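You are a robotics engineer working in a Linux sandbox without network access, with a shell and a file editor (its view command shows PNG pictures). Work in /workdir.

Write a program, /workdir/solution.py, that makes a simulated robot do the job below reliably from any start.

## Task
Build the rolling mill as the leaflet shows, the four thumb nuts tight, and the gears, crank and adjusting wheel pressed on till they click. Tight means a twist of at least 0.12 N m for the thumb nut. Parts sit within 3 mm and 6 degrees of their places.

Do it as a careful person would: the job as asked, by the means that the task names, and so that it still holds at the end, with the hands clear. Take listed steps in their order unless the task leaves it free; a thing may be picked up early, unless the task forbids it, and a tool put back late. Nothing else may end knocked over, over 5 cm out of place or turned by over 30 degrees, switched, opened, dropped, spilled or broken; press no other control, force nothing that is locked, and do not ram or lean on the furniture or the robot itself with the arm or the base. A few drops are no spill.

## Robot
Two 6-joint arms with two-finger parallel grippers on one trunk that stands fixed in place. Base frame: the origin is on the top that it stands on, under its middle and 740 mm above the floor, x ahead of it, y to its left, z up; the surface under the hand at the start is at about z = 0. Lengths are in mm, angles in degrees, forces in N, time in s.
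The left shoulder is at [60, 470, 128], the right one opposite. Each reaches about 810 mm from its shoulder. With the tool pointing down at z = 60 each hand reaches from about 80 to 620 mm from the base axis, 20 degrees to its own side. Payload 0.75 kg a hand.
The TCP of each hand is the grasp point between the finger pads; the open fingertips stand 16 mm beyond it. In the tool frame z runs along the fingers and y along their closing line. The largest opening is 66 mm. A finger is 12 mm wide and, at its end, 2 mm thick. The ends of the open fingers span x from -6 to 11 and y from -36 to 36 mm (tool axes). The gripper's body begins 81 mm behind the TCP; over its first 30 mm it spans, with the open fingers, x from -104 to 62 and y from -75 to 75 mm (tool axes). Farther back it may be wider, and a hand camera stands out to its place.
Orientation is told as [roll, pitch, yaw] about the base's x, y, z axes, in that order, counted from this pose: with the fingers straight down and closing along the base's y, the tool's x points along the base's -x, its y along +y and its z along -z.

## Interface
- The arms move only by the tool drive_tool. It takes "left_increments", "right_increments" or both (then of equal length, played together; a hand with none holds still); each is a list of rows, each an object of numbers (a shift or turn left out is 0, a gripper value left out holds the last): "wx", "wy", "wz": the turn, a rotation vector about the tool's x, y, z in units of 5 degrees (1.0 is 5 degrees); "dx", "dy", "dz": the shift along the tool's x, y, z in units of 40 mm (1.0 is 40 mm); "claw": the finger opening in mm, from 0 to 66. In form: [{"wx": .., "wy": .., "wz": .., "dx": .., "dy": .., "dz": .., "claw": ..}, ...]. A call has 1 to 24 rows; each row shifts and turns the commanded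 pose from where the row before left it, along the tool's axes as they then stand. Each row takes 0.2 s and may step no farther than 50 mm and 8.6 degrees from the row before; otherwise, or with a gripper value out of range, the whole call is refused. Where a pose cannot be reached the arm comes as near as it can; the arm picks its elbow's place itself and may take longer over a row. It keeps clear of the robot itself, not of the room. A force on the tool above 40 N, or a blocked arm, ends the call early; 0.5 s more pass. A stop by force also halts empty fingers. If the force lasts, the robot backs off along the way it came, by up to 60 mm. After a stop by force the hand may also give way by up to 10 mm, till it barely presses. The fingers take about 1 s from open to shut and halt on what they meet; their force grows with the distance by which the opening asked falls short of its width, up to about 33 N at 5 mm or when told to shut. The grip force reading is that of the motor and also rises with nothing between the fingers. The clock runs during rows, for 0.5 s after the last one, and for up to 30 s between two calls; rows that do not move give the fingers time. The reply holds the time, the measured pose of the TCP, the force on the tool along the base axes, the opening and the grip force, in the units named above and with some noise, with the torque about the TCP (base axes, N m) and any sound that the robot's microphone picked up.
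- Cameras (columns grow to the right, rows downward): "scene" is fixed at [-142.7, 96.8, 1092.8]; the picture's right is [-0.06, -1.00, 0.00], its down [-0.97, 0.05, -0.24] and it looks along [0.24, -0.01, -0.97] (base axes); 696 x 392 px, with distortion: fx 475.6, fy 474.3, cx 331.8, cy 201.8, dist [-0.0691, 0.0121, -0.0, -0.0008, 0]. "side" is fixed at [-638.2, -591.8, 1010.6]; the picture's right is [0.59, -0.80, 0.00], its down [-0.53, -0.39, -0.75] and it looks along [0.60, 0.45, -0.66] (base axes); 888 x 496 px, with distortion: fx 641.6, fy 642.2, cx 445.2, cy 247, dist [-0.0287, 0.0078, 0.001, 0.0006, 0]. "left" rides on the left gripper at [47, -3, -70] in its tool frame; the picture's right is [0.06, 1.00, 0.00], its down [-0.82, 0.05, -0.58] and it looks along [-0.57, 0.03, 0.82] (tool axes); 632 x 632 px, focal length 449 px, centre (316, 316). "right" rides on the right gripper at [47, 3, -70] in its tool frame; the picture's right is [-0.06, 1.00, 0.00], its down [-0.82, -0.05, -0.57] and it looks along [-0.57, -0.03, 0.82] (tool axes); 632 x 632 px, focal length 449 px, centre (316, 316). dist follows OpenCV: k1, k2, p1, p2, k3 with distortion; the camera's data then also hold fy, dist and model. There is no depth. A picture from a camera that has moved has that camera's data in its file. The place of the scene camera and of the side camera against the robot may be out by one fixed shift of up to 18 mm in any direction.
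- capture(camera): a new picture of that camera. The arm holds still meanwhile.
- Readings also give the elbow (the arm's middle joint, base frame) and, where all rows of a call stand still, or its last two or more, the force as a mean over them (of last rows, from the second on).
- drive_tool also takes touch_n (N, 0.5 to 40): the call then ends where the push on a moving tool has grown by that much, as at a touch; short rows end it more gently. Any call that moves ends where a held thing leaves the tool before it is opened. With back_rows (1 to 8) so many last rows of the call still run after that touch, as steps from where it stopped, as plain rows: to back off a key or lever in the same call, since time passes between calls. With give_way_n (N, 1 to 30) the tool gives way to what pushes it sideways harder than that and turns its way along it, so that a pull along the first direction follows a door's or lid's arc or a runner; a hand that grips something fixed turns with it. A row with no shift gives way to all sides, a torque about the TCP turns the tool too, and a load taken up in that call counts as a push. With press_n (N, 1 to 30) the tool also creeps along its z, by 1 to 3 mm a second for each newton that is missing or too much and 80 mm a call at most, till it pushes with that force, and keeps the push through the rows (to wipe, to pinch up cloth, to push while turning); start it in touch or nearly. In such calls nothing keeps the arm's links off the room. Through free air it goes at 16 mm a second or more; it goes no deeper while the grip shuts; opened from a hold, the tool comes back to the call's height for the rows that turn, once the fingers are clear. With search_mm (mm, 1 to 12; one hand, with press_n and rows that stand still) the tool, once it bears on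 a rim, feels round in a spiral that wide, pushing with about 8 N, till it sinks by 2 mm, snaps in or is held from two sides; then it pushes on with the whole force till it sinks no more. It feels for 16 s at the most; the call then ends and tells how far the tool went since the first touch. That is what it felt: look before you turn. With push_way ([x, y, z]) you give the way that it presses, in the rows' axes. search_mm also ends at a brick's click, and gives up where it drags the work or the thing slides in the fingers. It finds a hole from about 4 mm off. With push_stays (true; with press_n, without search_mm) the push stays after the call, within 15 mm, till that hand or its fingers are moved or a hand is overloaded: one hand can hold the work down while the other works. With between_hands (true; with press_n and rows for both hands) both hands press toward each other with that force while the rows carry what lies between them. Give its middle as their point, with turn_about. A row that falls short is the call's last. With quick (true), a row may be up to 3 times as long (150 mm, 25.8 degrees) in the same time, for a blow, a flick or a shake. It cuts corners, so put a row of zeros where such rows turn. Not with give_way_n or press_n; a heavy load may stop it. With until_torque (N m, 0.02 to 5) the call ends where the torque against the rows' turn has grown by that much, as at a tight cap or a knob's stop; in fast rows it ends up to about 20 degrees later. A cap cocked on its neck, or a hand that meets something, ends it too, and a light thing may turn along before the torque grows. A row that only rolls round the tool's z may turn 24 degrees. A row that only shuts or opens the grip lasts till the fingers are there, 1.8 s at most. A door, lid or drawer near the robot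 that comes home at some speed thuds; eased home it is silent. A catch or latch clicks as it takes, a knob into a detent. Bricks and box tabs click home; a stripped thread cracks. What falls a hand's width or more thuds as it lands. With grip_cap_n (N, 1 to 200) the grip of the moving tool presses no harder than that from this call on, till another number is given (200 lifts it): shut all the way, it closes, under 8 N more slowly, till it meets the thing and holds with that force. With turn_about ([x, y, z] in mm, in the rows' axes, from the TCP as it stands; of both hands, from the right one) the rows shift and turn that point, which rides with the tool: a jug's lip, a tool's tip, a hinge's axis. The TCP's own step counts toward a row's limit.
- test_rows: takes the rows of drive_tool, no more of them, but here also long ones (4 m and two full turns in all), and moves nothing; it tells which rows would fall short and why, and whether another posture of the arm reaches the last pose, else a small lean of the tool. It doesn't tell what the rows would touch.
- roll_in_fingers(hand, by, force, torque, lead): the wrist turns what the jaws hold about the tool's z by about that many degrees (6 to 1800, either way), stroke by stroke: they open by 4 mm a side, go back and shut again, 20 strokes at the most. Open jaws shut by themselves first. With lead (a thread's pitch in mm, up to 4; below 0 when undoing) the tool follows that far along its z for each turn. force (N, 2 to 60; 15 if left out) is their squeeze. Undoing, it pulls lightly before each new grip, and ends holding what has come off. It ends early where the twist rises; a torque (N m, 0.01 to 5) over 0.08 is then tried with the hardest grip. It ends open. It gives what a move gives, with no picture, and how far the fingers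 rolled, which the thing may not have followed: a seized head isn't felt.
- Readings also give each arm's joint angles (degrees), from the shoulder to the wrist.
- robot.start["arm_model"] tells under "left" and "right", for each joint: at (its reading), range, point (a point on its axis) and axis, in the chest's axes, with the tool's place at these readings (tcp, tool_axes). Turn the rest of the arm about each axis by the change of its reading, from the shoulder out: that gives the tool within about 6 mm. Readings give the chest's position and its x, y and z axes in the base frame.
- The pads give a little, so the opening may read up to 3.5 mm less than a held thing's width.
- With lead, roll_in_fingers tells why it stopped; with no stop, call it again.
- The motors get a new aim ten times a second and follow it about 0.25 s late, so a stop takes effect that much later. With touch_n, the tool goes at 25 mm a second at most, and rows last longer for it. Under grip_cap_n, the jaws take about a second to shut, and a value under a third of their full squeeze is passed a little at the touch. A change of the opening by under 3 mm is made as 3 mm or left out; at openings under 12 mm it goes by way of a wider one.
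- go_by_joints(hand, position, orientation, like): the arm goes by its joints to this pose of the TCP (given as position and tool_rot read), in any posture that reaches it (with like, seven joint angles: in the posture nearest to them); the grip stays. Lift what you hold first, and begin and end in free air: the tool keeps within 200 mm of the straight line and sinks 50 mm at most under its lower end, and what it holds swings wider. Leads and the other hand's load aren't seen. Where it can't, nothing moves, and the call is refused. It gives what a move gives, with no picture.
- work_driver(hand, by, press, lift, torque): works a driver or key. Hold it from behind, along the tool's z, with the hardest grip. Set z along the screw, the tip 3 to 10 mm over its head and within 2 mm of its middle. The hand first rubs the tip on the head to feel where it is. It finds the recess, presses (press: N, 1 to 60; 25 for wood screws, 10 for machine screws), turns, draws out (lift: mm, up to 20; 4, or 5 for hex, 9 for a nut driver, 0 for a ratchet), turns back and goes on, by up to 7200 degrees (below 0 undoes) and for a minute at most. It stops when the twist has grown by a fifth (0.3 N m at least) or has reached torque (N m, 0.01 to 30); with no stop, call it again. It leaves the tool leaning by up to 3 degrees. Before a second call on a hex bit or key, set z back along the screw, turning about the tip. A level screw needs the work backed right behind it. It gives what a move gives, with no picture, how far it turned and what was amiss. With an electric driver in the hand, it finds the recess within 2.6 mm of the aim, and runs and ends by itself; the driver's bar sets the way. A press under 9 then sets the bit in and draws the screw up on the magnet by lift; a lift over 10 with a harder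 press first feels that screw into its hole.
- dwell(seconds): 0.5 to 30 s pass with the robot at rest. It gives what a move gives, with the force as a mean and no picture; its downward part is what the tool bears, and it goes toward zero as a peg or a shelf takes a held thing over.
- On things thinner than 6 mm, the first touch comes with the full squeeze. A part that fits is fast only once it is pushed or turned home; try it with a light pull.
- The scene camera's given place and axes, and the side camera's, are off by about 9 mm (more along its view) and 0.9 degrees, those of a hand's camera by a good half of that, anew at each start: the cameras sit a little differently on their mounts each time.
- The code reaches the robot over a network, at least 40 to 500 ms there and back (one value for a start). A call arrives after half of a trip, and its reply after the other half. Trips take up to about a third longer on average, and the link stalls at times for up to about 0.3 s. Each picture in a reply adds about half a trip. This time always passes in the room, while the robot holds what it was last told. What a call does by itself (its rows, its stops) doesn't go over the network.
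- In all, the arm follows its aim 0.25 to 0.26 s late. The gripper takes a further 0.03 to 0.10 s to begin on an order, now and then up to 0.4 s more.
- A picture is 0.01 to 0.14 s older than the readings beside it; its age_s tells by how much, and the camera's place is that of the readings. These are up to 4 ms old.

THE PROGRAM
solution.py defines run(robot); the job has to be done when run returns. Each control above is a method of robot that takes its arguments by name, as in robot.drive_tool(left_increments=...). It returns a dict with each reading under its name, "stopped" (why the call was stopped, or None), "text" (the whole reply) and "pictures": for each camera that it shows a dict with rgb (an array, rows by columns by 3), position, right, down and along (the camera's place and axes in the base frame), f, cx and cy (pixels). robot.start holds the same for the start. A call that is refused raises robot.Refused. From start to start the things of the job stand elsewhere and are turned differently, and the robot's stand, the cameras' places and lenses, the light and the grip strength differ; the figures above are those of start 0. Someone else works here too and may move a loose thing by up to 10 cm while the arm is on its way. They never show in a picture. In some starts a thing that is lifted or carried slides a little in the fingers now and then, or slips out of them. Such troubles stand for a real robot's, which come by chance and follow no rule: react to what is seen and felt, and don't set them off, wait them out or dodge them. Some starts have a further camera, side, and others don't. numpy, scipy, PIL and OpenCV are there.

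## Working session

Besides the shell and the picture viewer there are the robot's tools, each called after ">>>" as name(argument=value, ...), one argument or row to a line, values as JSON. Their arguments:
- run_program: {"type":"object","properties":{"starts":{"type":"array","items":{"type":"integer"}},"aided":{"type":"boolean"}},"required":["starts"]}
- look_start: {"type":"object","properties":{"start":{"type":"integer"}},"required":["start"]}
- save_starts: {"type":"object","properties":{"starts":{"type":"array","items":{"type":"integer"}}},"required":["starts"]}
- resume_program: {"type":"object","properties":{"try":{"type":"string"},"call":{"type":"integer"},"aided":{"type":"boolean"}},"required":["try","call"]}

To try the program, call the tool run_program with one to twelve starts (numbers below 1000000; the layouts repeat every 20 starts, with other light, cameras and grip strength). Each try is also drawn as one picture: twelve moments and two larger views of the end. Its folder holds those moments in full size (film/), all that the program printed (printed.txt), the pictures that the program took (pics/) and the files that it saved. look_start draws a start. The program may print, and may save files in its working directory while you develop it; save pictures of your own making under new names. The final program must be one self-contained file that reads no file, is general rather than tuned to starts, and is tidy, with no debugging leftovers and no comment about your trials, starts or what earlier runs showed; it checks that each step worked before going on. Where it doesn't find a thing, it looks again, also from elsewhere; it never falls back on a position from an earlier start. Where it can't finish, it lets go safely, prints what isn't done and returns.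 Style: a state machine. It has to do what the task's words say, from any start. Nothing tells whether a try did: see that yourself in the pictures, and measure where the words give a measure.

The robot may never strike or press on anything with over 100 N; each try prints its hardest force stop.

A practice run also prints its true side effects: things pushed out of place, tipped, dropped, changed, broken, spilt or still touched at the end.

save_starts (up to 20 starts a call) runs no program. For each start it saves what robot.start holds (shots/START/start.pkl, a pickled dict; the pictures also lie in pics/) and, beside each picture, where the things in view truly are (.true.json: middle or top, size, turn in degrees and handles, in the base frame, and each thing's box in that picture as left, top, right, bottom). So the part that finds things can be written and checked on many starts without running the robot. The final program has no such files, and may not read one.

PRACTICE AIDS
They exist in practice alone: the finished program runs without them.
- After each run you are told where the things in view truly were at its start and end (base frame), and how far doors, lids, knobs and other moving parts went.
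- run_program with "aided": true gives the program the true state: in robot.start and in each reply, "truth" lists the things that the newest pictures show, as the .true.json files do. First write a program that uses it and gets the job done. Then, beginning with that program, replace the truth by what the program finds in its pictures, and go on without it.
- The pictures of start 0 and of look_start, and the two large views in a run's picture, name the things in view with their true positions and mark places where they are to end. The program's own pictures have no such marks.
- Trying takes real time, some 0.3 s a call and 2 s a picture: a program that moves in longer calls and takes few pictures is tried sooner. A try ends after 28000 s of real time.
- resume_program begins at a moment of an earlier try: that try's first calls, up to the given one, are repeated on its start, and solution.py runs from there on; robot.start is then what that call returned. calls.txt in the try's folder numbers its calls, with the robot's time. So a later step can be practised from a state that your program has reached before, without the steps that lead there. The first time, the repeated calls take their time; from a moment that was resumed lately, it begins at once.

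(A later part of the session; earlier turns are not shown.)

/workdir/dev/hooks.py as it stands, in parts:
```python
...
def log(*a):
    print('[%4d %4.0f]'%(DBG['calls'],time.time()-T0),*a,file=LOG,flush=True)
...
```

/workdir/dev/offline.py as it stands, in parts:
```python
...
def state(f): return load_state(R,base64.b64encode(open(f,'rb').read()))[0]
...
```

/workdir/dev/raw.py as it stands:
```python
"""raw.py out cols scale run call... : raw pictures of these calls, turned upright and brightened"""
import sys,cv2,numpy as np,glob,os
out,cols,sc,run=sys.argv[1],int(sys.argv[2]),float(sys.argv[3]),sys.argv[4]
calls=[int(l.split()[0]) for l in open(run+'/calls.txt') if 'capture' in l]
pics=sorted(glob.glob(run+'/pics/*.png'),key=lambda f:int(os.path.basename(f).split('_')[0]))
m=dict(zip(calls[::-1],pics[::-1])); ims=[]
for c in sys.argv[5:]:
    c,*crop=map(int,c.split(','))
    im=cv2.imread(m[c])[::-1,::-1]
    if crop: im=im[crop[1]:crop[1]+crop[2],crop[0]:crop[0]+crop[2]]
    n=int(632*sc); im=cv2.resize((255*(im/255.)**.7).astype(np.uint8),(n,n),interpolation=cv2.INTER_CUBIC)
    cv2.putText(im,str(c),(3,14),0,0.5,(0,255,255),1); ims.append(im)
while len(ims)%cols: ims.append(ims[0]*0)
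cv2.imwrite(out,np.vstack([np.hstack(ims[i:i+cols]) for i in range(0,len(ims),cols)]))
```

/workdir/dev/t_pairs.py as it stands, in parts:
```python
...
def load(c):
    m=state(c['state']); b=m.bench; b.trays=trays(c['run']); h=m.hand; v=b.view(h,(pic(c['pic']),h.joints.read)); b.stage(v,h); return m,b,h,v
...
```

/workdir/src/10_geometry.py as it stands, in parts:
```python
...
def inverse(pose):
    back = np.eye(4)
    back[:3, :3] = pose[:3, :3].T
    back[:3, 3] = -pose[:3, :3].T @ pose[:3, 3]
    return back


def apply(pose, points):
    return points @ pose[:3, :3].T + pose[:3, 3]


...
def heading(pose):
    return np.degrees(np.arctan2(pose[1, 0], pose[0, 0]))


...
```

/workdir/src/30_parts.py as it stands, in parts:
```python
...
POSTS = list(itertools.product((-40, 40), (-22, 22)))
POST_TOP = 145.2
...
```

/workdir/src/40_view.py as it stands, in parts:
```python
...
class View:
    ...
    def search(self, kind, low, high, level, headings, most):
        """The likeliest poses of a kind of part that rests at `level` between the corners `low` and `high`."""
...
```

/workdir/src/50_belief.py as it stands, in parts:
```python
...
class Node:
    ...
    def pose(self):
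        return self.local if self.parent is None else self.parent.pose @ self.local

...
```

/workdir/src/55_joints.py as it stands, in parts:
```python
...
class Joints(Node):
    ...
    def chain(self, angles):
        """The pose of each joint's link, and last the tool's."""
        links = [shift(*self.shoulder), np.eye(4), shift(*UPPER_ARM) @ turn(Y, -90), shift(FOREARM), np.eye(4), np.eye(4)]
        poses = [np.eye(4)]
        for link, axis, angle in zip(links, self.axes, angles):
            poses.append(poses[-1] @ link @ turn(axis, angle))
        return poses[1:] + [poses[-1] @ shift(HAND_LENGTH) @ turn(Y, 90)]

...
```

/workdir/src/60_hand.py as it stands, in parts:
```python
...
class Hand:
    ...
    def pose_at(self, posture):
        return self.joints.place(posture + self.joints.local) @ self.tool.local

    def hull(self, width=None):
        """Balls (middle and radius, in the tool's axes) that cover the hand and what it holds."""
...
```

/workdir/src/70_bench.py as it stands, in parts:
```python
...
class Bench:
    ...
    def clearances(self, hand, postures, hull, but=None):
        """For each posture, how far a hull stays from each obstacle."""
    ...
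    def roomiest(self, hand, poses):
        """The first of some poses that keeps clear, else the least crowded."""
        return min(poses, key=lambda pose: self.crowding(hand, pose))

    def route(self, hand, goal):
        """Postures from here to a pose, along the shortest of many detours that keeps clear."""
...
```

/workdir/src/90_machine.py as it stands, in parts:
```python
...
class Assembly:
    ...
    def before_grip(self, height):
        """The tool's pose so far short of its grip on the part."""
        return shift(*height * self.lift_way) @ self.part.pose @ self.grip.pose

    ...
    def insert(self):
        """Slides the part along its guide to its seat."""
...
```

```bash
cd /workdir; cat > /tmp/a.py <<'E'
import sys; sys.path.insert(0,'/workdir/dev')
from offline import *
A=pickle.load(open('/workdir/runs/033_start78/arm.pkl','rb'))
for a in A:
    if 53<=a[0]<=72: print(a[0],a[2],'cmd',a[4].round(1),'read',a[5].round(1),'F',a[8],'lead',a[10].round(1))
m=state('/workdir/runs/033_start78/s0056_reach.bin'); b,h=m.bench,m.hand
print('frame',b.frame.pose[:3,3],heading(b.frame.pose), h.joints.local)
goal=b.roomiest(h,[m.before_grip(x) for x in (70,55,44,36)])
path=b.route(h,goal)
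print(h.wanted)
for p,c in zip(path,b.clearances(h,path,h.hull())): print(p.round(0),h.pose_at(p)[:3,3].round(0),c.round(0)[:7],c.min().round(0), h.joints.chain(p)[4][:3,3].round(0))
E
OMP_NUM_THREADS=1 python3 /tmp/a.py; python3 dev/raw.py /tmp/o.jpg 3 0.7 runs/033_start78 58 65 72; cat runs/033_start78/printed.txt | head -30
```

```text
53 search cmd [ 75.2  -6.7 120.3  -3.9  58.4  -2.3] read [ 74.9  -5.7 120.5  -3.8  58.4  -2.5] F [2.5, -3.0, -0.4] lead [-0.2  0.1 -0.2 -0.   0.3 -0.5]
55 search cmd [ 86.3   4.8 106.7 -12.8  68.9  87.5] read [ 86.1   5.2 107.6 -12.6  69.   87.2] F [1.0, 4.9, -0.8] lead [ 0.   0.  -0.1  0.2  0.3 -0. ]
57 reach cmd [ 57.7   4.3 120.4  43.4  54.8  76.2] read [ 61.6   2.8 120.2  44.   56.4  75.3] F [-16.2, 12.9, 26.3] lead [-0.  -0.3  0.   0.6 -0.3  0.1]
59 reach cmd [ 54.9  10.7 123.6  44.1  47.2  70.9] read [ 55.6   9.9 123.2  44.3  48.5  70.9] F [-4.5, 8.4, 19.5] lead [-3.7  1.6  0.3 -2.2 -1.5  1.2]
60 reach cmd [ 58.6  11.  124.1  45.5  46.6  68.5] read [ 55.7   9.7 123.7  44.9  47.6  69.1] F [3.5, 19.6, 23.5] lead [-0.5  1.   0.5 -1.7 -1.3  0.2]
61 recover cmd [ 57.4  10.8 124.1  45.1  46.4  68.7] read [ 57.9  10.8 124.   45.2  47.3  68.9] F [-1.1, 9.8, 13.3] lead [ 1.4  1.2  0.5 -1.2 -1.1 -0.1]
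62 recover cmd [ 56.8   7.5 123.8  41.3  50.3  71.1] read [ 58.2   8.9 124.1  41.5  50.   70.9] F [2.0, -3.5, -2.0] lead [ 1.4  1.2  0.5 -1.2 -1.1 -0.1]
64 reach cmd [ 82.8  13.8  97.8 -15.3  76.4 131.1] read [ 80.8  13.9  99.8 -15.4  78.4 132.4] F [0.3, 23.5, 1.8] lead [-0.  -0.2 -0.  -0.2 -0.3 -0.2]
66 reach cmd [ 81.5  14.2  98.5 -16.3  71.2 132.2] read [ 79.5  14.3  99.7 -17.   73.5 133.6] F [-1.1, -0.9, 1.0] lead [ 1.8  0.1 -1.1  0.9 -2.3 -1.6]
67 recover cmd [ 81.5  14.2  98.5 -16.3  71.2 132.2] read [ 79.8  14.4  99.7 -16.6  74.7 133.6] F [-4.1, 7.8, 2.9] lead [ 1.8  0.1 -1.1  0.9 -2.3 -1.6]
68 recover cmd [ 82.5  11.9  94.3 -15.5  77.2 131.4] read [ 79.7  13.3  96.2 -16.4  80.1 132.9] F [1.5, 4.1, -5.1] lead [ 1.8  0.1 -1.1  0.9 -2.3 -1.6]
71 reach cmd [  81.6    1.3  114.4  -14.3   54.7 -138.3] read [  81.4    2.5  114.4  -14.4   54.9 -137.9] F [0.9, -4.0, -0.1] lead [ 0.  -0.3 -0.   0.2 -0.2  0.2]
frame [200.66  33.38  -0.28] -115.9167229871587 [-0.25 -0.24 -0.09  3.5  -1.21  2.09]
[ 86.13   5.23 107.64 -12.64  69.04  87.16]
[ 83.   5. 108.  -7.  69.  87.] [116. 116. 108.] [164.  82.  71. 224. 174.  58. 355.] 58.0 [102. 112. 305.]
[ 80.   4. 109.  -2.  68.  86.] [117. 118. 107.] [161.  83.  83. 222. 162.  54. 362.] 54.0 [119. 118. 305.]
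[ 78.   4. 110.   3.  68.  85.] [117. 120. 109.] [157.  84.  87. 219. 151.  51. 370.] 51.0 [135. 124. 305.]
[ 75.   3. 110.   8.  68.  85.] [118. 120. 111.] [153.  86.  92. 217. 142.  46. 373.] 46.0 [152. 132. 305.]
[ 72.   2. 111.  13.  67.  84.] [120. 119. 115.] [150.  90.  98. 215. 134.  43. 376.] 43.0 [167. 139. 306.]
[ 69.   2. 112.  18.  67.  84.] [123. 117. 120.] [146.  96. 105. 214. 128.  43. 376.] 43.0 [182. 148. 306.]
[ 66.   3. 114.  24.  64.  82.] [128. 114. 111.] [148.  88. 103. 212. 116.  31. 372.] 31.0 [197. 157. 291.]
[ 64.   3. 116.  30.  61.  80.] [135. 110. 104.] [149.  80. 105. 211. 105.  26. 370.] 26.0 [210. 167. 277.]
[ 61.   4. 118.  35.  58.  78.] [144. 108.  97.] [151.  74. 107. 210.  94.  25. 369.] 25.0 [223. 179. 263.]
[ 58.   5. 121.  41.  55.  76.] [156. 106.  90.] [152.  68. 111. 211.  86.  17. 371.] 17.0 [234. 191. 249.]
Setback in reach: something is in the left hand's way
Setback in reach: the left arm was stopped: stopped in row 5 (left hand): the force on the tool passed its limit at 65 N (the readings are from after the stop); the commanded pose is now the measured one
The rolling mill is built.
real 1108 s, 252 calls
```

View /tmp/o.jpg

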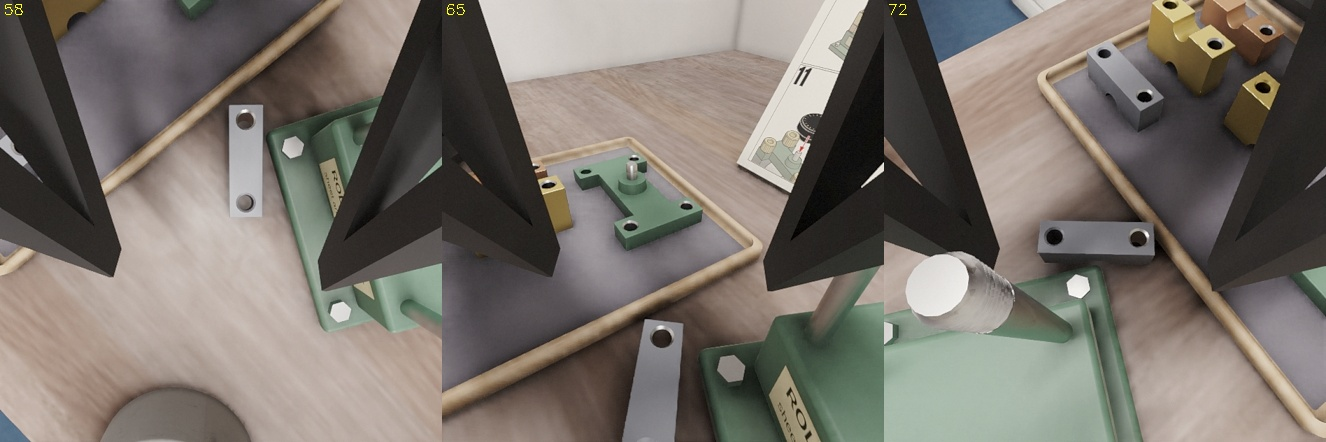

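```bash
cd /workdir; cat > /tmp/a.py <<'E'
import sys; sys.path.insert(0,'/workdir/dev')
from offline import *
A=pickle.load(open('/workdir/runs/033_start78/arm.pkl','rb'))
m=state('/workdir/runs/033_start78/s0056_reach.bin'); b,h=m.bench,m.hand
tops=apply(b.frame.pose,np.array([(x,y,POST_TOP) for x,y in POSTS]))
print(tops)
for a in A:
    if 55<=a[0]<=72:
        T=h.pose_at(a[5]); print(a[0],'F tool',(T[:3,:3].T@a[8]).round(0),'posts in tool',apply(inverse(T),tops).round(0).tolist(),'down',(T[:3,:3].T@-Z).round(2), 'gap',b.clearances(h,[a[5]],h.hull())[0,:6].round(0))
E
OMP_NUM_THREADS=1 python3 /tmp/a.py; ls runs/033_start78/film; cat src/20_shape.py | sed -n 1,150p | grep -n "def distance" -A22
```

```text
[[198.19  79.13 144.87]
 [237.77  59.9  144.93]
 [163.23   7.17 144.9 ]
 [202.8  -12.06 144.97]]
55 F tool [-1.  5.  1.] posts in tool [[-87.0, -32.0, -23.0], [-127.0, -51.0, -18.0], [-53.0, -104.0, -30.0], [-92.0, -123.0, -24.0]] down [ 0.15 -0.01  0.99] gap [167.  83.  58. 227. 187.  63.]
57 F tool [ 19.  20. -19.] posts in tool [[-9.0, -62.0, -53.0], [-21.0, -103.0, -62.0], [49.0, -90.0, -5.0], [37.0, -131.0, -14.0]] down [-0.63  0.02  0.78] gap [146.  86.  91. 211. 109.  23.]
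59 F tool [  8.   9. -18.] posts in tool [[65.0, -38.0, -75.0], [56.0, -81.0, -81.0], [129.0, -56.0, -31.0], [121.0, -99.0, -37.0]] down [-0.57  0.    0.82] gap [172.  24. 126. 192.  58.   4.]
60 F tool [ -1.   9. -29.] posts in tool [[65.0, -40.0, -76.0], [55.0, -83.0, -81.0], [128.0, -59.0, -31.0], [119.0, -102.0, -37.0]] down [-0.57  0.02  0.82] gap [171.  22. 127. 190.  57.   4.]
61 F tool [  2.   7. -15.] posts in tool [[58.0, -48.0, -90.0], [48.0, -91.0, -97.0], [121.0, -70.0, -47.0], [112.0, -112.0, -53.0]] down [-0.56  0.01  0.83] gap [178.  15. 114. 187.  64.  11.]
62 F tool [-0. -4.  2.] posts in tool [[53.0, -58.0, -85.0], [41.0, -99.0, -93.0], [116.0, -83.0, -44.0], [105.0, -125.0, -52.0]] down [-0.55 -0.01  0.84] gap [170.  22. 116. 184.  70.  20.]
64 F tool [-18.  15.   3.] posts in tool [[-13.0, -51.0, -50.0], [-23.0, -94.0, -47.0], [62.0, -71.0, -71.0], [52.0, -113.0, -68.0]] down [ 0.27 -0.    0.96] gap [209.  67.  80. 253. 163.  21.]
66 F tool [ 1.  0. -1.] posts in tool [[-12.0, -34.0, -51.0], [-20.0, -77.0, -46.0], [65.0, -52.0, -68.0], [56.0, -95.0, -63.0]] down [0.23 0.07 0.97] gap [211.  63.  88. 261. 147.   6.]
67 F tool [-4.  8. -2.] posts in tool [[-12.0, -38.0, -51.0], [-21.0, -81.0, -47.0], [64.0, -56.0, -69.0], [55.0, -99.0, -64.0]] down [0.24 0.06 0.97] gap [211.  63.  86. 259. 150.   9.]
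68 F tool [-3.  2.  6.] posts in tool [[-5.0, -36.0, -27.0], [-14.0, -79.0, -23.0], [71.0, -53.0, -46.0], [62.0, -96.0, -42.0]] down [0.25 0.05 0.97] gap [205.  88.  92. 264. 159.   8.]
71 F tool [3. 2. 1.] posts in tool [[64.0, -17.0, -34.0], [105.0, -29.0, -24.0], [86.0, 60.0, -29.0], [127.0, 47.0, -20.0]] down [-0.23  0.01  0.97] gap [153.  72.  65. 202. 171.  28.]
00_0s.png
01_32s.png
02_73s.png
03_98s.png
04_138s.png
05_188s.png
06_226s.png
07_292s.png
08_371s.png
09_470s.png
10_565s.png
11_671s.png
142:    def distance(self, points):
143-        """How far the points lie from this thing's solids."""
144-        points = np.moveaxis(points, -1, 0).copy()
145-        gaps = [[np.maximum(a - p, p - b) for p, a, b in zip(points, low, high)] for low, high in self.boxes]
146-        for axis, start, length, radius in self.rods:
147-            along, u, v = (points[(axis + k) % 3] - start[(axis + k) % 3] for k in range(3))
148-            gaps.append([np.abs(along - length / 2) - length / 2, np.sqrt(u * u + v * v) - radius])
149-        return np.min([np.sqrt(np.sum(np.maximum(gap, 0) ** 2, axis=0)) + np.minimum(np.max(gap, axis=0), 0) for gap in gaps], axis=0)
```

View /workdir/runs/033_start78/film.png

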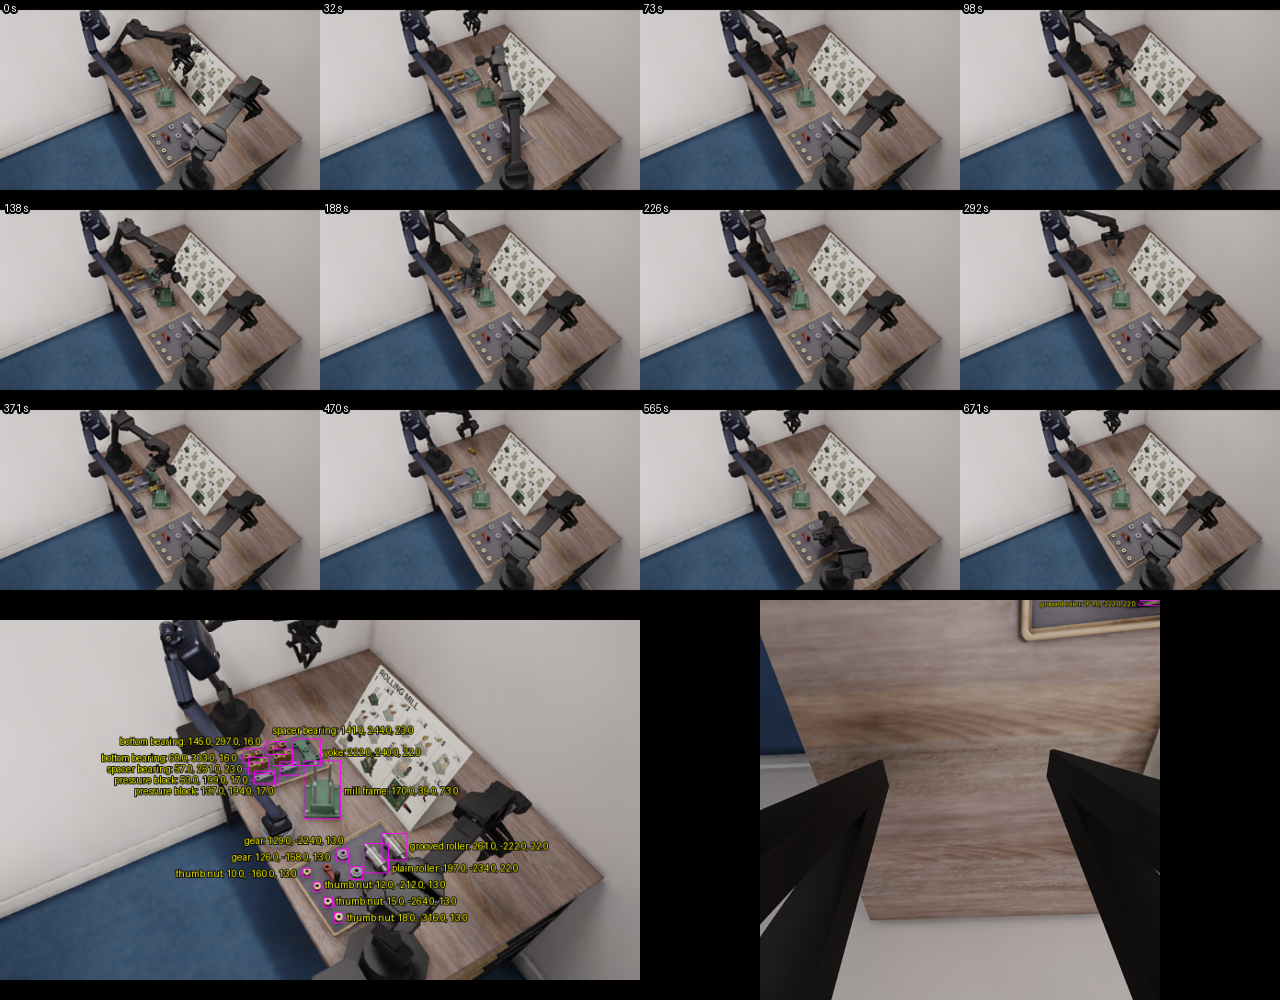

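```bash
cd /workdir; grep -E "LET FALL|RESULT|EXAMINED|PICK|SETBACK|hyp|forget|== grasp|== set_up|inhand" runs/033_start60/log.txt | grep -v "== search\|== choose\|== put_down" | cut -c1-200 | head -120
```

```text
[  45  219] == grasp bottom bearing 
[  49  226] LET FALL bottom bearing row 6 at [ 84.3  194.91 129.88]
[  49  227] == recover bottom bearing inhand [-0.93 -0.05 -0.41 -0.12 -0.17 -0.07]
[  49  227]   forget bottom bearing [ 84.3  194.91 129.88]
[  58  313]    hyp m594 0.64/532 0.77/626 0.61/733 at [ 91. 211.  16.] tilt 91 head 95 TRUE off [ 2. -1.  1.] tilt 90
[  58  313]    hyp m80 0.57/412 0.41/547 0.46/638 at [ 90. 208.  18.] tilt 105 head -102 TRUE off [ 1. -4.  3.] tilt 90
[  58  313]    hyp m41 0.42/505 0.29/643 0.44/760 at [ 86. 212.  30.] tilt 174 head 87 TRUE off [-3. -0. 15.] tilt 90
[  58  313]   EXAMINED bottom bearing admitted
[  58  313]   PICK bottom bearing righting w 60 lean 5 cam -0.08 risk 47 awk 436 rest tilt 92
[  67  337] == grasp bottom bearing 
[  70  349] == set_upright bottom bearing inhand [-0.88 -0.04  0.41 -0.27  0.17 -0.04]
[  82  398]   forget bottom bearing [439.41 429.99   9.78]
[  91  515]    hyp m928 0.68/472 0.68/713 0.82/683 0.75/705 at [452. 431.  10.] tilt 89 head 37 TRUE off [ 6. -5.  1.] tilt 90
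[  91  515]    hyp m511 0.51/502 0.59/756 0.63/805 0.63/758 at [452. 431.   9.] tilt 91 head -142 TRUE off [ 6. -5.  0.] tilt 90
[  91  515]    hyp m-8 0.54/466 0.42/712 0.41/732 0.42/710 at [455. 430.  12.] tilt 114 head -176 TRUE off [ 9. -6.  3.] tilt 90
[  91  515]   EXAMINED bottom bearing admitted
[  91  516]   PICK bottom bearing righting w 60 lean 7 cam -0.12 risk 0 awk 256 rest tilt 92
[ 100  539] == grasp bottom bearing 
[ 103  543] == set_upright bottom bearing inhand [-0.01  0.    0.02 -0.16  0.34 -0.17]
[ 114  568]   forget bottom bearing [439.42 429.97   9.78]
[ 123  635]    hyp m903 0.67/468 0.66/704 0.82/672 0.73/703 at [453. 430.   9.] tilt 89 head 41 TRUE off [ 6. -5.  0.] tilt 90
[ 123  635]    hyp m487 0.50/500 0.58/748 0.62/793 0.62/759 at [453. 430.   9.] tilt 91 head -136 TRUE off [ 6. -5.  0.] tilt 90
[ 123  635]    hyp m107 0.38/587 0.42/866 0.43/841 0.34/882 at [451. 427.  16.] tilt 3 head 0 TRUE off [ 4. -8.  7.] tilt 90
[ 123  635]   EXAMINED bottom bearing admitted
[ 123  636]   PICK bottom bearing righting w 20 lean 5 cam -0.09 risk 0 awk 262 rest tilt 90
[ 133  660] == grasp bottom bearing 
[ 136  668] == set_upright bottom bearing inhand [ 0.19 -0.01 -0.7   0.03  0.23  0.7 ]
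[ 146  703]   forget bottom bearing [449.87 419.41  10.06]
[ 155  795]    hyp m901 0.71/435 0.78/794 0.64/697 0.82/678 at [451. 429.  10.] tilt 89 head 65 TRUE off [ 6. -5.  1.] tilt 90
[ 155  795]    hyp m413 0.52/388 0.61/668 0.53/709 0.61/805 at [451. 429.  10.] tilt 92 head 70 TRUE off [ 6. -5.  1.] tilt 90
[ 155  795]    hyp m59 0.39/370 0.35/681 0.37/684 0.39/673 at [451. 428.  11.] tilt 179 head 89 TRUE off [ 6. -6.  2.] tilt 90
[ 155  795]   EXAMINED bottom bearing admitted
[ 155  796]   PICK bottom bearing righting w 60 lean 17 cam -0.29 risk 0 awk 284 rest tilt 34
[ 165  821] == grasp bottom bearing 
[ 168  827] == set_upright bottom bearing inhand [-0.48  0.09  0.24  0.3   0.44  0.  ]
[ 179  849]   forget bottom bearing [335.86 439.98   5.04]
[ 188  919]    hyp m1217 0.83/583 0.82/834 0.83/838 0.83/854 at [340. 441.  10.] tilt 1 head -0 TRUE off [ 6. -4.  0.] tilt 0
[ 188  919]    hyp m906 0.80/451 0.80/675 0.70/681 0.77/698 at [340. 441.  10.] tilt 179 head -0 TRUE off [ 6. -4.  0.] tilt 0
[ 188  919]    hyp m342 0.59/474 0.52/703 0.45/678 0.49/714 at [341. 440.  12.] tilt 91 head -6 TRUE off [ 7. -5.  2.] tilt 0
[ 188  919]   EXAMINED bottom bearing admitted
[ 188  920]   PICK bottom bearing normal w 18 lean 0 cam -0.00 risk 0 awk 307 
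[ 198  935] == grasp bottom bearing 
[ 201  938] RESULT held bottom bearing fallen True picks 5 setbacks 1 736s at [340. 441.  40.] tilt 0 head -0 TRUE off [ 7. -4. -0.] tilt 0
[ 222  968] == grasp bottom bearing 
[ 226  980] LET FALL bottom bearing row 5 at [ 92.75 161.37 150.14]
[ 226  980] == recover bottom bearing inhand [ 0.66 -0.02  0.6  -0.1  -0.05 -0.15]
[ 226  980]   forget bottom bearing [ 92.75 161.37 150.14]
[ 235 1037]    hyp m866 0.82/640 0.82/807 0.81/856 at [ 85. 212.  16.] tilt 1 head 91 TRUE off [ 3. -3. -0.] tilt 0
[ 235 1037]    hyp m688 0.80/497 0.74/653 0.78/692 at [ 85. 212.  15.] tilt 179 head -89 TRUE off [ 3. -3. -1.] tilt 0
[ 235 1037]    hyp m210 0.62/482 0.45/741 0.52/774 at [ 83. 212.  19.] tilt 93 head -96 TRUE off [ 1. -3.  3.] tilt 0
[ 235 1037]   EXAMINED bottom bearing admitted
[ 235 1037]   PICK bottom bearing righting w 60 lean 12 cam -0.21 risk 0 awk 399 rest tilt 2
[ 244 1050] == grasp bottom bearing 
[ 247 1055] == set_upright bottom bearing inhand [-0.41 -0.07  0.17 -0.13  0.38 -0.15]
[ 260 1082]   forget bottom bearing [449.56 430.02   0.42]
[ 269 1132]    hyp m1185 0.84/472 0.82/847 0.83/843 0.83/849 at [454. 430.  10.] tilt 1 head -0 TRUE off [ 6. -5.  0.] tilt 0
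[ 269 1132]    hyp m894 0.83/366 0.79/687 0.71/684 0.77/694 at [454. 430.  10.] tilt 179 head 180 TRUE off [ 6. -5.  0.] tilt 0
[ 269 1132]    hyp m289 0.51/402 0.50/715 0.44/684 0.56/721 at [452. 427.  15.] tilt 90 head -112 TRUE off [ 4. -8.  5.] tilt 0
[ 269 1132]   EXAMINED bottom bearing admitted
[ 269 1132]   PICK bottom bearing normal w 18 lean 0 cam -0.00 risk 0 awk 299 
[ 278 1150] == grasp bottom bearing 
[ 281 1155] RESULT held bottom bearing fallen True picks 2 setbacks 1 197s at [454. 430.  40.] tilt 0 head 0 TRUE off [ 6. -5.  1.] tilt 0
[ 304 1218] == grasp crank 
[ 308 1227] LET FALL crank row 7 at [219.39 -60.38  70.17]
[ 308 1227] == recover crank inhand [ 0.28 -0.06  0.67 -0.53 -0.32  1.06]
[ 308 1227]   forget crank [219.39 -60.38  70.17]
[ 318 1291]    hyp m559 0.64/575 0.61/682 0.53/757 0.56/829 at [199. -94.  12.] tilt 105 head -97
[ 318 1291]    hyp m-571 0.33/695 0.39/872 0.13/814 0.20/615 at [ 181. -143.   19.] tilt 96 head -4
[ 318 1291]    hyp m-612 0.31/615 0.27/692 0.19/761 0.24/818 at [ 189. -136.   28.] tilt 107 head 81
[ 318 1291]   EXAMINED crank admitted
[ 318 1293]   PICK crank righting w 15.6 lean 33 cam -0.55 risk 0 awk 282 rest tilt 34
[ 327 1312] == grasp crank 
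[ 330 1317] == set_upright crank inhand [-0.85  0.74  2.06  2.94  3.04 -1.09]
[ 341 1344]   forget crank [ 338.61 -454.31    5.43]
[ 350 1400]    hyp m1030 0.75/614 0.68/678 0.73/699 0.66/839 at [ 342. -455.   -2.] tilt 0 head 107
[ 350 1400]    hyp m191 0.57/533 0.38/751 0.41/670 0.48/684 at [ 342. -454.   -3.] tilt 1 head 58
[ 350 1400]    hyp m142 0.51/576 0.40/666 0.63/419 0.33/945 at [ 342. -455.   -3.] tilt 1 head -31
[ 350 1400]   EXAMINED crank admitted
[ 350 1405]   PICK crank righting w 15.6 lean 0 cam 0.00 risk 0 awk 0 rest tilt 2
[ 359 1425] == grasp crank 
[ 362 1429] == set_upright crank inhand [-0.2  -0.12 -0.26 -0.08 -0.06  0.17]
[ 371 1442]   forget crank [ 335.3  -455.89    0.36]
[ 380 1500]    hyp m1100 0.75/609 0.70/764 0.72/884 0.66/678 at [ 337. -457.   -3.] tilt 0 head 110
[ 380 1500]    hyp m141 0.50/575 0.41/603 0.39/816 0.46/695 at [ 337. -457.   -4.] tilt 1 head 22
[ 380 1500]    hyp m127 0.56/515 0.35/776 0.44/705 0.42/834 at [ 337. -457.   -4.] tilt 1 head 62
[ 380 1500]   EXAMINED crank admitted
[ 380 1505]   PICK crank righting w 15.6 lean 0 cam 0.00 risk 0 awk 0 rest tilt 2
[ 389 1531] == grasp crank 
[ 392 1535] == set_upright crank inhand [ 1.11 -0.01 -0.43 -0.45  0.39 -0.49]
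[ 401 1546]   forget crank [ 342.42 -450.75    0.45]
[ 410 1608]    hyp m1096 0.76/607 0.67/819 0.71/798 0.71/712 at [ 344. -451.   -3.] tilt 0 head 141
[ 410 1608]    hyp m203 0.55/531 0.35/797 0.43/670 0.54/613 at [ 345. -450.   -4.] tilt 1 head 54
[ 410 1608]    hyp m-52 0.47/599 0.50/547 0.31/844 0.34/930 at [ 344. -450.   -4.] tilt 1 head -151
[ 410 1608]   EXAMINED crank admitted
[ 410 1613]   PICK crank righting w 15.6 lean 0 cam 0.00 risk 0 awk 1 rest tilt 2
[ 419 1638] == grasp crank 
[ 422 1643] == set_upright crank inhand [-0.98 -0.08 -0.75  0.15  0.04 -0.01]
[ 432 1659]   forget crank [ 335.35 -455.93    0.38]
[ 441 1720]    hyp m1060 0.76/611 0.69/668 0.73/712 0.66/852 at [ 336. -456.   -2.] tilt 0 head 110
[ 441 1720]    hyp m206 0.55/529 0.39/737 0.41/700 0.50/667 at [ 336. -455.   -3.] tilt 1 head 54
[ 441 1720]    hyp m191 0.50/570 0.51/508 0.48/573 0.36/882 at [ 336. -456.   -3.] tilt 2 head -9
[ 441 1720]   EXAMINED crank admitted
[ 441 1726]   PICK crank righting w 15.6 lean 0 cam 0.00 risk 0 awk 0 rest tilt 2
[ 450 1753] == grasp crank 
[ 453 1757] == set_upright crank inhand [-0.34 -0.07 -0.3   0.06 -0.36 -0.29]
[ 462 1769]   forget crank [ 335.5  -455.85    0.3 ]
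[ 471 1833]    hyp m1085 0.76/610 0.69/671 0.72/720 0.69/855 at [ 335. -455.   -3.] tilt 0 head 110
[ 471 1833]    hyp m230 0.56/513 0.38/747 0.41/677 0.54/671 at [ 335. -454.   -4.] tilt 1 head 57
[ 471 1833]    hyp m166 0.49/566 0.45/579 0.48/559 0.38/915 at [ 336. -454.   -4.] tilt 1 head -14
[ 471 1833]   EXAMINED crank admitted
[ 471 1838]   PICK crank righting w 15.6 lean 0 cam 0.00 risk 0 awk 1 rest tilt 2
[ 480 1862] == grasp crank 
[ 483 1865] == set_upright crank inhand [ 0.31 -0.09 -0.36  0.33 -0.01  0.33]
[ 493 1880]   forget crank [ 326.64 -456.69    1.35]
[ 502 1939]    hyp m1038 0.73/537 0.70/829 0.70/682 0.69/794 at [ 327. -457.   -3.] tilt 0 head 79
[ 502 1939]    hyp m193 0.50/568 0.52/552 0.38/773 0.43/750 at [ 328. -456.   -4.] tilt 1 head 12
[ 502 1939]    hyp m180 0.55/545 0.37/754 0.42/744 0.45/749 at [ 327. -456.   -4.] tilt 1 head 51
[ 502 1939]   EXAMINED crank admitted
[ 502 1943]   PICK crank righting w 15.6 lean 0 cam 0.00 risk 0 awk 0 rest tilt 2
[ 511 1969] == grasp crank 
```

```bash
cd /workdir; cat > /tmp/b.py <<'E'
import re,glob,numpy as np
rows=[]
for f in glob.glob('runs/030_start*/log.txt')+glob.glob('runs/033_start*/log.txt'):
    for l in open(f):
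        m=re.search(r'travel (.) \[(.*?)\] off \[(.*?)\] q \[(.*?)\]',l)
        if m:
            o=np.array(m[3].split(),float); rows.append((np.linalg.norm(o[:3]),np.linalg.norm(o[3:]),f[5:17],l[:140].strip()))
a=np.array([r[:2] for r in rows]); print(len(a),np.percentile(a,[50,90,99,99.5,99.9],axis=0))
for r in sorted(rows,reverse=True)[:25]: print('%.1f %.1f'%r[:2],r[2],r[3])
E
python3 /tmp/b.py
```

```text
1753 [[ 2.52907098  0.47528939]
 [ 4.71512864  0.95972799]
 [ 7.00463314  1.56606993]
 [ 7.34779362  1.75453455]
 [14.21017262  2.7968062 ]]
36.0 5.0 033_start78/ [  57  341]    travel l [155.85 105.79  89.7 ] off [33.02 14.36  1.14 -1.34  3.14  3.65] q [ 62.   3. 120.  44.  56.  75.]
20.5 4.1 033_start78/ [  64  361]    travel l [146.4   97.1   94.73] off [-19.69   0.75   5.63  -1.71  -2.68  -2.63] q [ 81.  14. 100. -15.  78. 132.]
12.1 0.2 030_start75/ [ 806 3194]    travel r [117.72 -31.26 199.6 ] off [ 3.86 -6.86  9.24 -0.    0.2   0.01] q [ 83.  19.  73.  -3.  89. -54.]
9.5 2.2 030_start74/ [1134 4407]    travel r [230.19 -90.83 109.49] off [-6.76 -6.69 -0.4   1.53 -1.53  0.32] q [ 40.  12. 127. -85. -62.  43.]
8.9 1.0 030_start72/ [ 216  758]    travel r [176.08  45.16 201.18] off [-0.07 -0.57 -8.92  0.04 -0.94  0.27] q [ 78.  41.  31.  -2. 108.  14.]
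8.4 2.0 033_start78/ [ 163  808]    travel l [322.96 437.28  63.87] off [-7.   -4.28 -1.86  0.72 -1.66  0.85] q [ 33. -19. 158. -84.  38. 116.]
8.3 0.9 030_start77/ [ 192  798]    travel l [ 97.73 247.01 109.76] off [-2.18 -4.57 -6.6   0.75 -0.38 -0.3 ] q [ 82. -20. 133.  -5.  67.  75.]
7.6 1.3 030_start75/ [1182 4769]    travel r [  58.96 -173.16   95.39] off [ 7.46 -0.58 -1.21  0.07  1.24  0.44] q [ 92.   4. 113.  -4.  79.  -2.]
7.5 0.3 030_start63/ [ 547 1852]    travel r [147.21  11.19 205.17] off [-5.89 -0.44  4.57  0.25 -0.    0.18] q [78. 28. 55.  1. 98. 75.]
7.3 1.5 030_start75/ [1150 4637]    travel r [ 141.62 -100.81  109.47] off [-6.55 -2.68  1.83  0.59 -1.38  0.23] q [ 65.   2. 152. -36. -54.  16.]
7.3 1.7 030_start75/ [1195 4791]    travel r [ 142.34 -118.49   76.31] off [-6.33 -3.59 -0.57  0.58 -1.56 -0.08] q [ 61.  10. 155. -38. -65.   9.]
7.3 0.2 030_start68/ [ 431 1372]    travel l [166.22 -15.62 225.04] off [-2.27 -5.82  3.69 -0.08 -0.13  0.09] q [ 77.  30.  49.   1. 102. -17.]
7.2 1.7 030_start68/ [1117 4041]    travel r [  78.06 -165.7    95.51] off [ 4.49 -4.87  2.91  0.59  1.18  1.02] q [ 89.   6. 112.  -6.  75.  -2.]
7.2 0.9 030_start72/ [1034 3700]    travel r [137.41  16.79 178.75] off [-1.1  -0.4   7.1  -0.42 -0.84 -0.1 ] q [  82.   30.   59.   -2.   95. -147.]
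7.2 1.0 030_start77/ [ 393 1575]    travel l [310. 400. 230.] off [-0.25 -1.91 -6.93 -0.13 -0.96  0.12] q [ 18. -19. 108.  -5.  90.  14.]
7.1 2.4 033_start64/ [ 152  734]    travel l [319.48 435.81  59.94] off [-5.22 -4.82  0.    0.78 -1.46  1.68] q [ 32. -19. 160. -79.  41. 119.]
7.0 1.6 030_start64/ [1631 5572]    travel r [ 181.58 -101.47   81.88] off [-5.96 -3.54 -1.18  0.99 -0.72  1.  ] q [  51.    3.  135.   89.   44. -124.]
7.0 1.2 030_start72/ [1192 4231]    travel r [122.   -69.71  77.73] off [-6.7   1.61  1.33  0.   -1.18  0.13] q [ 95.   9. 145.  36. -49. -15.]
7.0 0.5 030_start74/ [1282 4866]    travel r [ 310. -400.  230.] off [-1.53  6.42  2.31 -0.13  0.02 -0.48] q [ 16. -18. 109.   2.  90.  16.]
6.8 0.7 030_start68/ [  76  413]    travel l [ 87.18 277.8   71.02] off [ 1.17 -3.15 -5.96  0.53  0.18  0.39] q [ 81. -23. 143.   2.  60.  91.]
6.8 1.3 030_start75/ [1100 4448]    travel r [ 143.83 -118.21   78.7 ] off [-6.69 -1.08  0.66 -0.22 -1.23  0.35] q [ 62.   3. 154. -41. -52.  17.]
6.8 1.5 030_start74/ [1088 4216]    travel r [ 236.5  -106.94   79.16] off [-3.65 -5.52 -1.38  1.35 -0.46  0.29] q [  38.   13.  128.   89.   58. -136.]
6.8 0.6 030_start72/ [ 937 3283]    travel r [137.47  17.4  199.27] off [ 1.3   6.56  0.97 -0.32  0.26  0.5 ] q [  81.   29.   54.   -4.   99. -147.]
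6.7 1.6 030_start72/ [1331 4864]    travel r [125.93 -59.66  75.92] off [-6.62  0.99 -0.64  0.12 -1.58 -0.01] q [ 95.  15. 145.  33. -58. -12.]
6.7 1.5 030_start72/ [1231 4446]    travel r [121.43 -69.82  79.71] off [-5.73  3.45  0.22 -0.77 -1.31 -0.05] q [ 94.   8. 145.  36. -46. -16.]
```

```bash
cd /workdir; grep -B14 -A8 "SETBACK reach" runs/033_start72/log.txt | cut -c1-420 | grep -v sight; echo; grep -B8 -A3 "SETBACK put_down" runs/033_start64/log.txt | cut -c1-420; grep -E "LET FALL|RESULT|EXAMINED|examine|PICK|SETBACK|hyp|forget|== " runs/033_start72/log.txt | cut -c1-200 | head -70
```

```text
[ 129 1186]    hyp m345 0.58/499 0.60/914 0.47/935 0.48/884 at [ 190. -235.   21.] tilt 23 head -90 TRUE off [-61.   3.  -1.] tilt 90
[ 129 1186]    hyp m337 0.58/499 0.59/912 0.47/934 0.48/890 at [ 190. -235.   21.] tilt 13 head -90 TRUE off [-61.   3.  -1.] tilt 90
[ 129 1186]    hyp m121 0.43/575 0.53/903 0.40/886 0.45/856 at [ 190. -223.   22.] tilt 23 head 89 TRUE off [-61.  15.   0.] tilt 90
[ 129 1186]   EXAMINED grooved roller admitted
[ 129 1186] == choose bottom bearing  off seat [-413.85  -31.03  159.98   -0.33   -0.04   25.43]
[ 129 1187]   PICK bottom bearing righting w 60 lean 30 cam 0.50 risk 0 awk 356 rest tilt 14
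[ 130 1208]    travel r [ 310. -400.  230.] off [-1.45 -0.92 -0.53  0.32 -0.03 -0.3 ] q [ 16. -18. 108.  -2.  91.  16.]
[ 130 1208] == reach bottom bearing 
[ 131 1211]    travel l [165.88 291.84  61.07] off [ 1.9  -0.73 -2.58  0.01  0.89 -0.63] q [ 36. -33. 159.  39.  40. 101.]
[ 134 1214]   <drive_tool> left hand out of reach, approached as far as the arm can: row 1 (row 1: the arm would meet the robot's body; short by 7.0 mm and 1.0 degrees)
[ 134 1214] SETBACK reach bottom bearing Setback('the left arm was stopped: out of reach')
[ 134 1214] == recover bottom bearing 
[ 135 1215] == search bottom bearing 
[ 135 1215] == choose bottom bearing 
[ 135 1216]   PICK bottom bearing righting w 60 lean 30 cam -0.50 risk 134 awk 402 rest tilt 22
[ 135 1216] == reach bottom bearing 
[ 138 1222]    travel l [165.83 285.22  64.12] off [-0.42 -0.87  1.59  0.21 -0.56 -0.43] q [ 40. -32. 159.  38.  38. -76.]
[ 141 1226]    creep l 1 off [-0.1 -1.2  0.3  0.3 -0.1  0. ]

[ 231 1045]    travel r [  85.78 -157.13   61.16] off [-0.72 -1.9  -1.67  0.3  -0.64  0.35] q [ 90.  11. 110.  -6.  75. -15.]
[ 233 1047]    creep r 2 off [-0.3  0.   0.2 -0.1 -0.1  0.3]
[ 234 1049]      feed lag [-0.3  0.1  0.2  0.  -0.  -0.2] dq [ 0.  -0.1  0.1 -0.  -0.1 -0.2] F [-0.4, 1.1, 1.2]
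[ 235 1050]      feed lag [-0.8 -0.4 -0.2  0.  -0.  -0.2] dq [-0.1 -0.2  0.2 -0.  -0.1 -0.2] F [0.7, 0.6, 0.6]
[ 236 1052]      feed lag [-0.9 -0.1  0.4  0.  -0.  -0.2] dq [-0.  -0.1  0.3 -0.  -0.2 -0.1] F [0.3, 0.8, 2.2]
[ 237 1054]      feed lag [-1.  -0.3  1.4  0.1  0.  -0.1] dq [-0.1  0.   0.3  0.  -0.3 -0.2] F [-1.1, 1.8, 6.2]
[ 238 1055]      feed lag [-1.  -0.3  3.9  0.1  0.  -0.1] dq [-0.1  0.3  0.5  0.  -0.8 -0.2] F [-0.2, -0.3, 12.8]
[ 239 1056]   <drive_tool> right hand out of reach, approached as far as the arm can: row 1 (row 1: the arm would meet the robot's body; short by 4.0 mm and 0.0 degrees)
[ 239 1056] SETBACK put_down crank Setback('the right arm was stopped: out of reach')
[ 239 1056] skip the right arm was stopped: out of reach
[ 240 1059]    grip 66 -> 65.6 0.1 
[ 241 1060] == finish  inhand [ 0.53 -0.02  0.03 -0.12  1.02  0.34]
[   0    0] == survey bottom bearing 
[  37  232] == search bottom bearing 
[  55  562] == choose bottom bearing 
[  55  562] == reach bottom bearing 
[  64  579] == grasp bottom bearing 
[  68  592] LET FALL bottom bearing row 3 at [177.28 208.96 128.13]
[  68  592] == recover bottom bearing inhand [ 1.1  -0.06 -0.78 -0.01  0.2   0.2 ]
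[  68  592]   forget bottom bearing [177.28 208.96 128.13]
[  69  593] == search bottom bearing inhand [ 1.1  -0.06 -0.78 -0.01  0.2   0.2 ]
[  72  611]   examine bottom bearing at [165. 286.  15.] tilt 75 head -86 TRUE off [ 0.  5. -0.] tilt 90
[  77  664]    hyp m603 0.68/538 0.73/787 0.69/598 at [166. 282.  15.] tilt 91 head -82 TRUE off [1. 1. 0.] tilt 90
[  77  664]    hyp m252 0.51/597 0.63/709 0.49/656 at [166. 282.  15.] tilt 89 head 97 TRUE off [1. 1. 0.] tilt 90
[  77  664]    hyp m-58 0.46/562 0.23/707 0.30/682 at [166. 282.  18.] tilt 168 head 91 TRUE off [1. 1. 3.] tilt 90
[  77  664]   EXAMINED bottom bearing admitted
[  77  673]   examine grooved roller at [ 87. 195.  72.] tilt 24 head -82 TRUE off [-164.  433.   50.] tilt 90
[  83  760]    hyp m-77 0.46/774 0.34/746 0.36/768 at [ 87. 197.  67.] tilt 16 head -84 TRUE off [-164.  435.   45.] tilt 90
[  83  760]    hyp m-78 0.46/773 0.34/749 0.36/770 at [ 87. 197.  67.] tilt 28 head -84 TRUE off [-164.  435.   45.] tilt 90
[  83  760]    hyp m-153 0.42/775 0.37/730 0.26/720 at [ 85. 196.  60.] tilt 18 head -81 TRUE off [-166.  434.   38.] tilt 90
[  83  760]   EXAMINED grooved roller refused
[  85  788]   examine grooved roller at [267. 273.  17.] tilt 10 head 95 TRUE off [ 16. 511.  -5.] tilt 90
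[  91  858]    hyp m-342 0.41/484 0.26/986 0.30/754 0.28/712 at [257. 270.  24.] tilt 7 head 96 TRUE off [  6. 508.   2.] tilt 90
[  91  858]   EXAMINED grooved roller refused
[  91  859]   examine grooved roller at [340.  93.  17.] tilt 30 head 89 TRUE off [ 89. 331.  -5.] tilt 90
[  97  919]    hyp m-231 0.46/452 0.27/717 0.29/873 0.39/656 at [338.  95.  22.] tilt 25 head 90 TRUE off [ 87. 333.   0.] tilt 90
[  97  919]    hyp m-273 0.46/474 0.26/683 0.24/745 0.36/773 at [341.  81.  18.] tilt 8 head -89 TRUE off [ 90. 319.  -4.] tilt 90
[  97  919]    hyp m-278 0.42/492 0.23/710 0.24/696 0.41/823 at [334.  81.  32.] tilt 22 head -94 TRUE off [ 83. 319.  10.] tilt 90
[  97  919]   EXAMINED grooved roller refused
[  99  936]   examine grooved roller at [ 67. 167.  34.] tilt 21 head -176 TRUE off [-184.  405.   12.] tilt 90
[ 105  999]    hyp m-324 0.37/677 0.36/970 0.30/646 0.22/772 at [ 85. 175.  19.] tilt 13 head -175 TRUE off [-166.  413.   -3.] tilt 90
[ 105  999]    hyp m-387 0.35/670 0.31/910 0.34/685 0.21/890 at [ 66. 174.  19.] tilt 30 head -177 TRUE off [-185.  412.   -3.] tilt 90
[ 105  999]    hyp m-415 0.43/727 0.23/994 0.36/767 0.20/834 at [ 78. 175.  19.] tilt 17 head 1 TRUE off [-173.  413.   -3.] tilt 90
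[ 105  999]   EXAMINED grooved roller refused
[ 107 1020]   examine grooved roller at [268. 291.  13.] tilt 15 head 95 TRUE off [ 17. 529.  -9.] tilt 90
[ 113 1064]    hyp m-294 0.36/416 0.27/1023 0.37/791 0.30/636 at [258. 293.  20.] tilt 8 head -81 TRUE off [  7. 531.  -2.] tilt 90
[ 113 1064]    hyp m-428 0.35/393 0.33/1111 0.14/841 0.30/639 at [273. 296.  40.] tilt 34 head -84 TRUE off [ 22. 534.  18.] tilt 90
[ 113 1064]    hyp m-447 0.22/466 0.32/1024 0.19/723 0.30/715 at [276. 285.  36.] tilt 32 head -84 TRUE off [ 25. 523.  14.] tilt 90
[ 113 1064]   EXAMINED grooved roller refused
[ 113 1064]   examine grooved roller at [245. 331.  28.] tilt 11 head 5 TRUE off [ -6. 569.   6.] tilt 90
[ 120 1109]    hyp m-355 0.35/680 0.40/782 0.27/804 0.23/922 at [250. 335.  20.] tilt 8 head 5 TRUE off [ -1. 573.  -2.] tilt 90
[ 120 1109]    hyp m-397 0.36/707 0.44/715 0.25/880 0.20/998 at [237. 334.  20.] tilt 10 head -175 TRUE off [-14. 572.  -2.] tilt 90
[ 120 1109]    hyp m-454 0.29/726 0.51/740 0.19/886 0.19/957 at [235. 348.  46.] tilt 6 head -175 TRUE off [-16. 586.  24.] tilt 90
[ 120 1109]   EXAMINED grooved roller refused
[ 123 1132]   examine grooved roller at [ 196. -235.   40.] tilt 29 head -88 TRUE off [-55.   3.  18.] tilt 90
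[ 129 1186]    hyp m345 0.58/499 0.60/914 0.47/935 0.48/884 at [ 190. -235.   21.] tilt 23 head -90 TRUE off [-61.   3.  -1.] tilt 90
[ 129 1186]    hyp m337 0.58/499 0.59/912 0.47/934 0.48/890 at [ 190. -235.   21.] tilt 13 head -90 TRUE off [-61.   3.  -1.] tilt 90
[ 129 1186]    hyp m121 0.43/575 0.53/903 0.40/886 0.45/856 at [ 190. -223.   22.] tilt 23 head 89 TRUE off [-61.  15.   0.] tilt 90
[ 129 1186]   EXAMINED grooved roller admitted
[ 129 1186] == choose bottom bearing  off seat [-413.85  -31.03  159.98   -0.33   -0.04   25.43]
[ 129 1187]   PICK bottom bearing righting w 60 lean 30 cam 0.50 risk 0 awk 356 rest tilt 14
[ 130 1208] == reach bottom bearing 
[ 134 1214] SETBACK reach bottom bearing Setback('the left arm was stopped: out of reach')
[ 134 1214] == recover bottom bearing 
[ 135 1215] == search bottom bearing 
[ 135 1215] == choose bottom bearing 
[ 135 1216]   PICK bottom bearing righting w 60 lean 30 cam -0.50 risk 134 awk 402 rest tilt 22
[ 135 1216] == reach bottom bearing 
[ 146 1233] == grasp bottom bearing 
[ 149 1239] == set_upright bottom bearing inhand [-1.08  0.01  0.04 -0.11  1.18 -0.14]
[ 149 1240] == put_down bottom bearing inhand [-1.08  0.01  0.04 -0.11  1.18 -0.14]
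[ 160 1262]   forget bottom bearing [333.77 440.03   3.25]
[ 161 1263] == search bottom bearing 
[ 163 1272]   examine bottom bearing at [335. 439.  10.] tilt 2 head -0 TRUE off [-1.  2.  0.] tilt 0
[ 169 1309]    hyp m1239 0.79/597 0.82/873 0.81/876 0.82/893 at [336. 439.   9.] tilt 1 head -180 TRUE off [ 0.  2. -1.] tilt 0
[ 169 1309]    hyp m907 0.78/463 0.80/708 0.68/710 0.75/729 at [336. 439.   9.] tilt 179 head -180 TRUE off [ 0.  2. -1.] tilt 0
[ 169 1309]    hyp m236 0.47/478 0.54/725 0.40/707 0.52/744 at [335. 438.  11.] tilt 92 head -176 TRUE off [-1.  1.  1.] tilt 0
[ 169 1309]   EXAMINED bottom bearing admitted
[ 169 1309] == choose bottom bearing 
[ 169 1310]   PICK bottom bearing normal w 18 lean 0 cam -0.00 risk 0 awk 337 
[ 169 1310] == reach bottom bearing 
[ 179 1328] == grasp bottom bearing 
```

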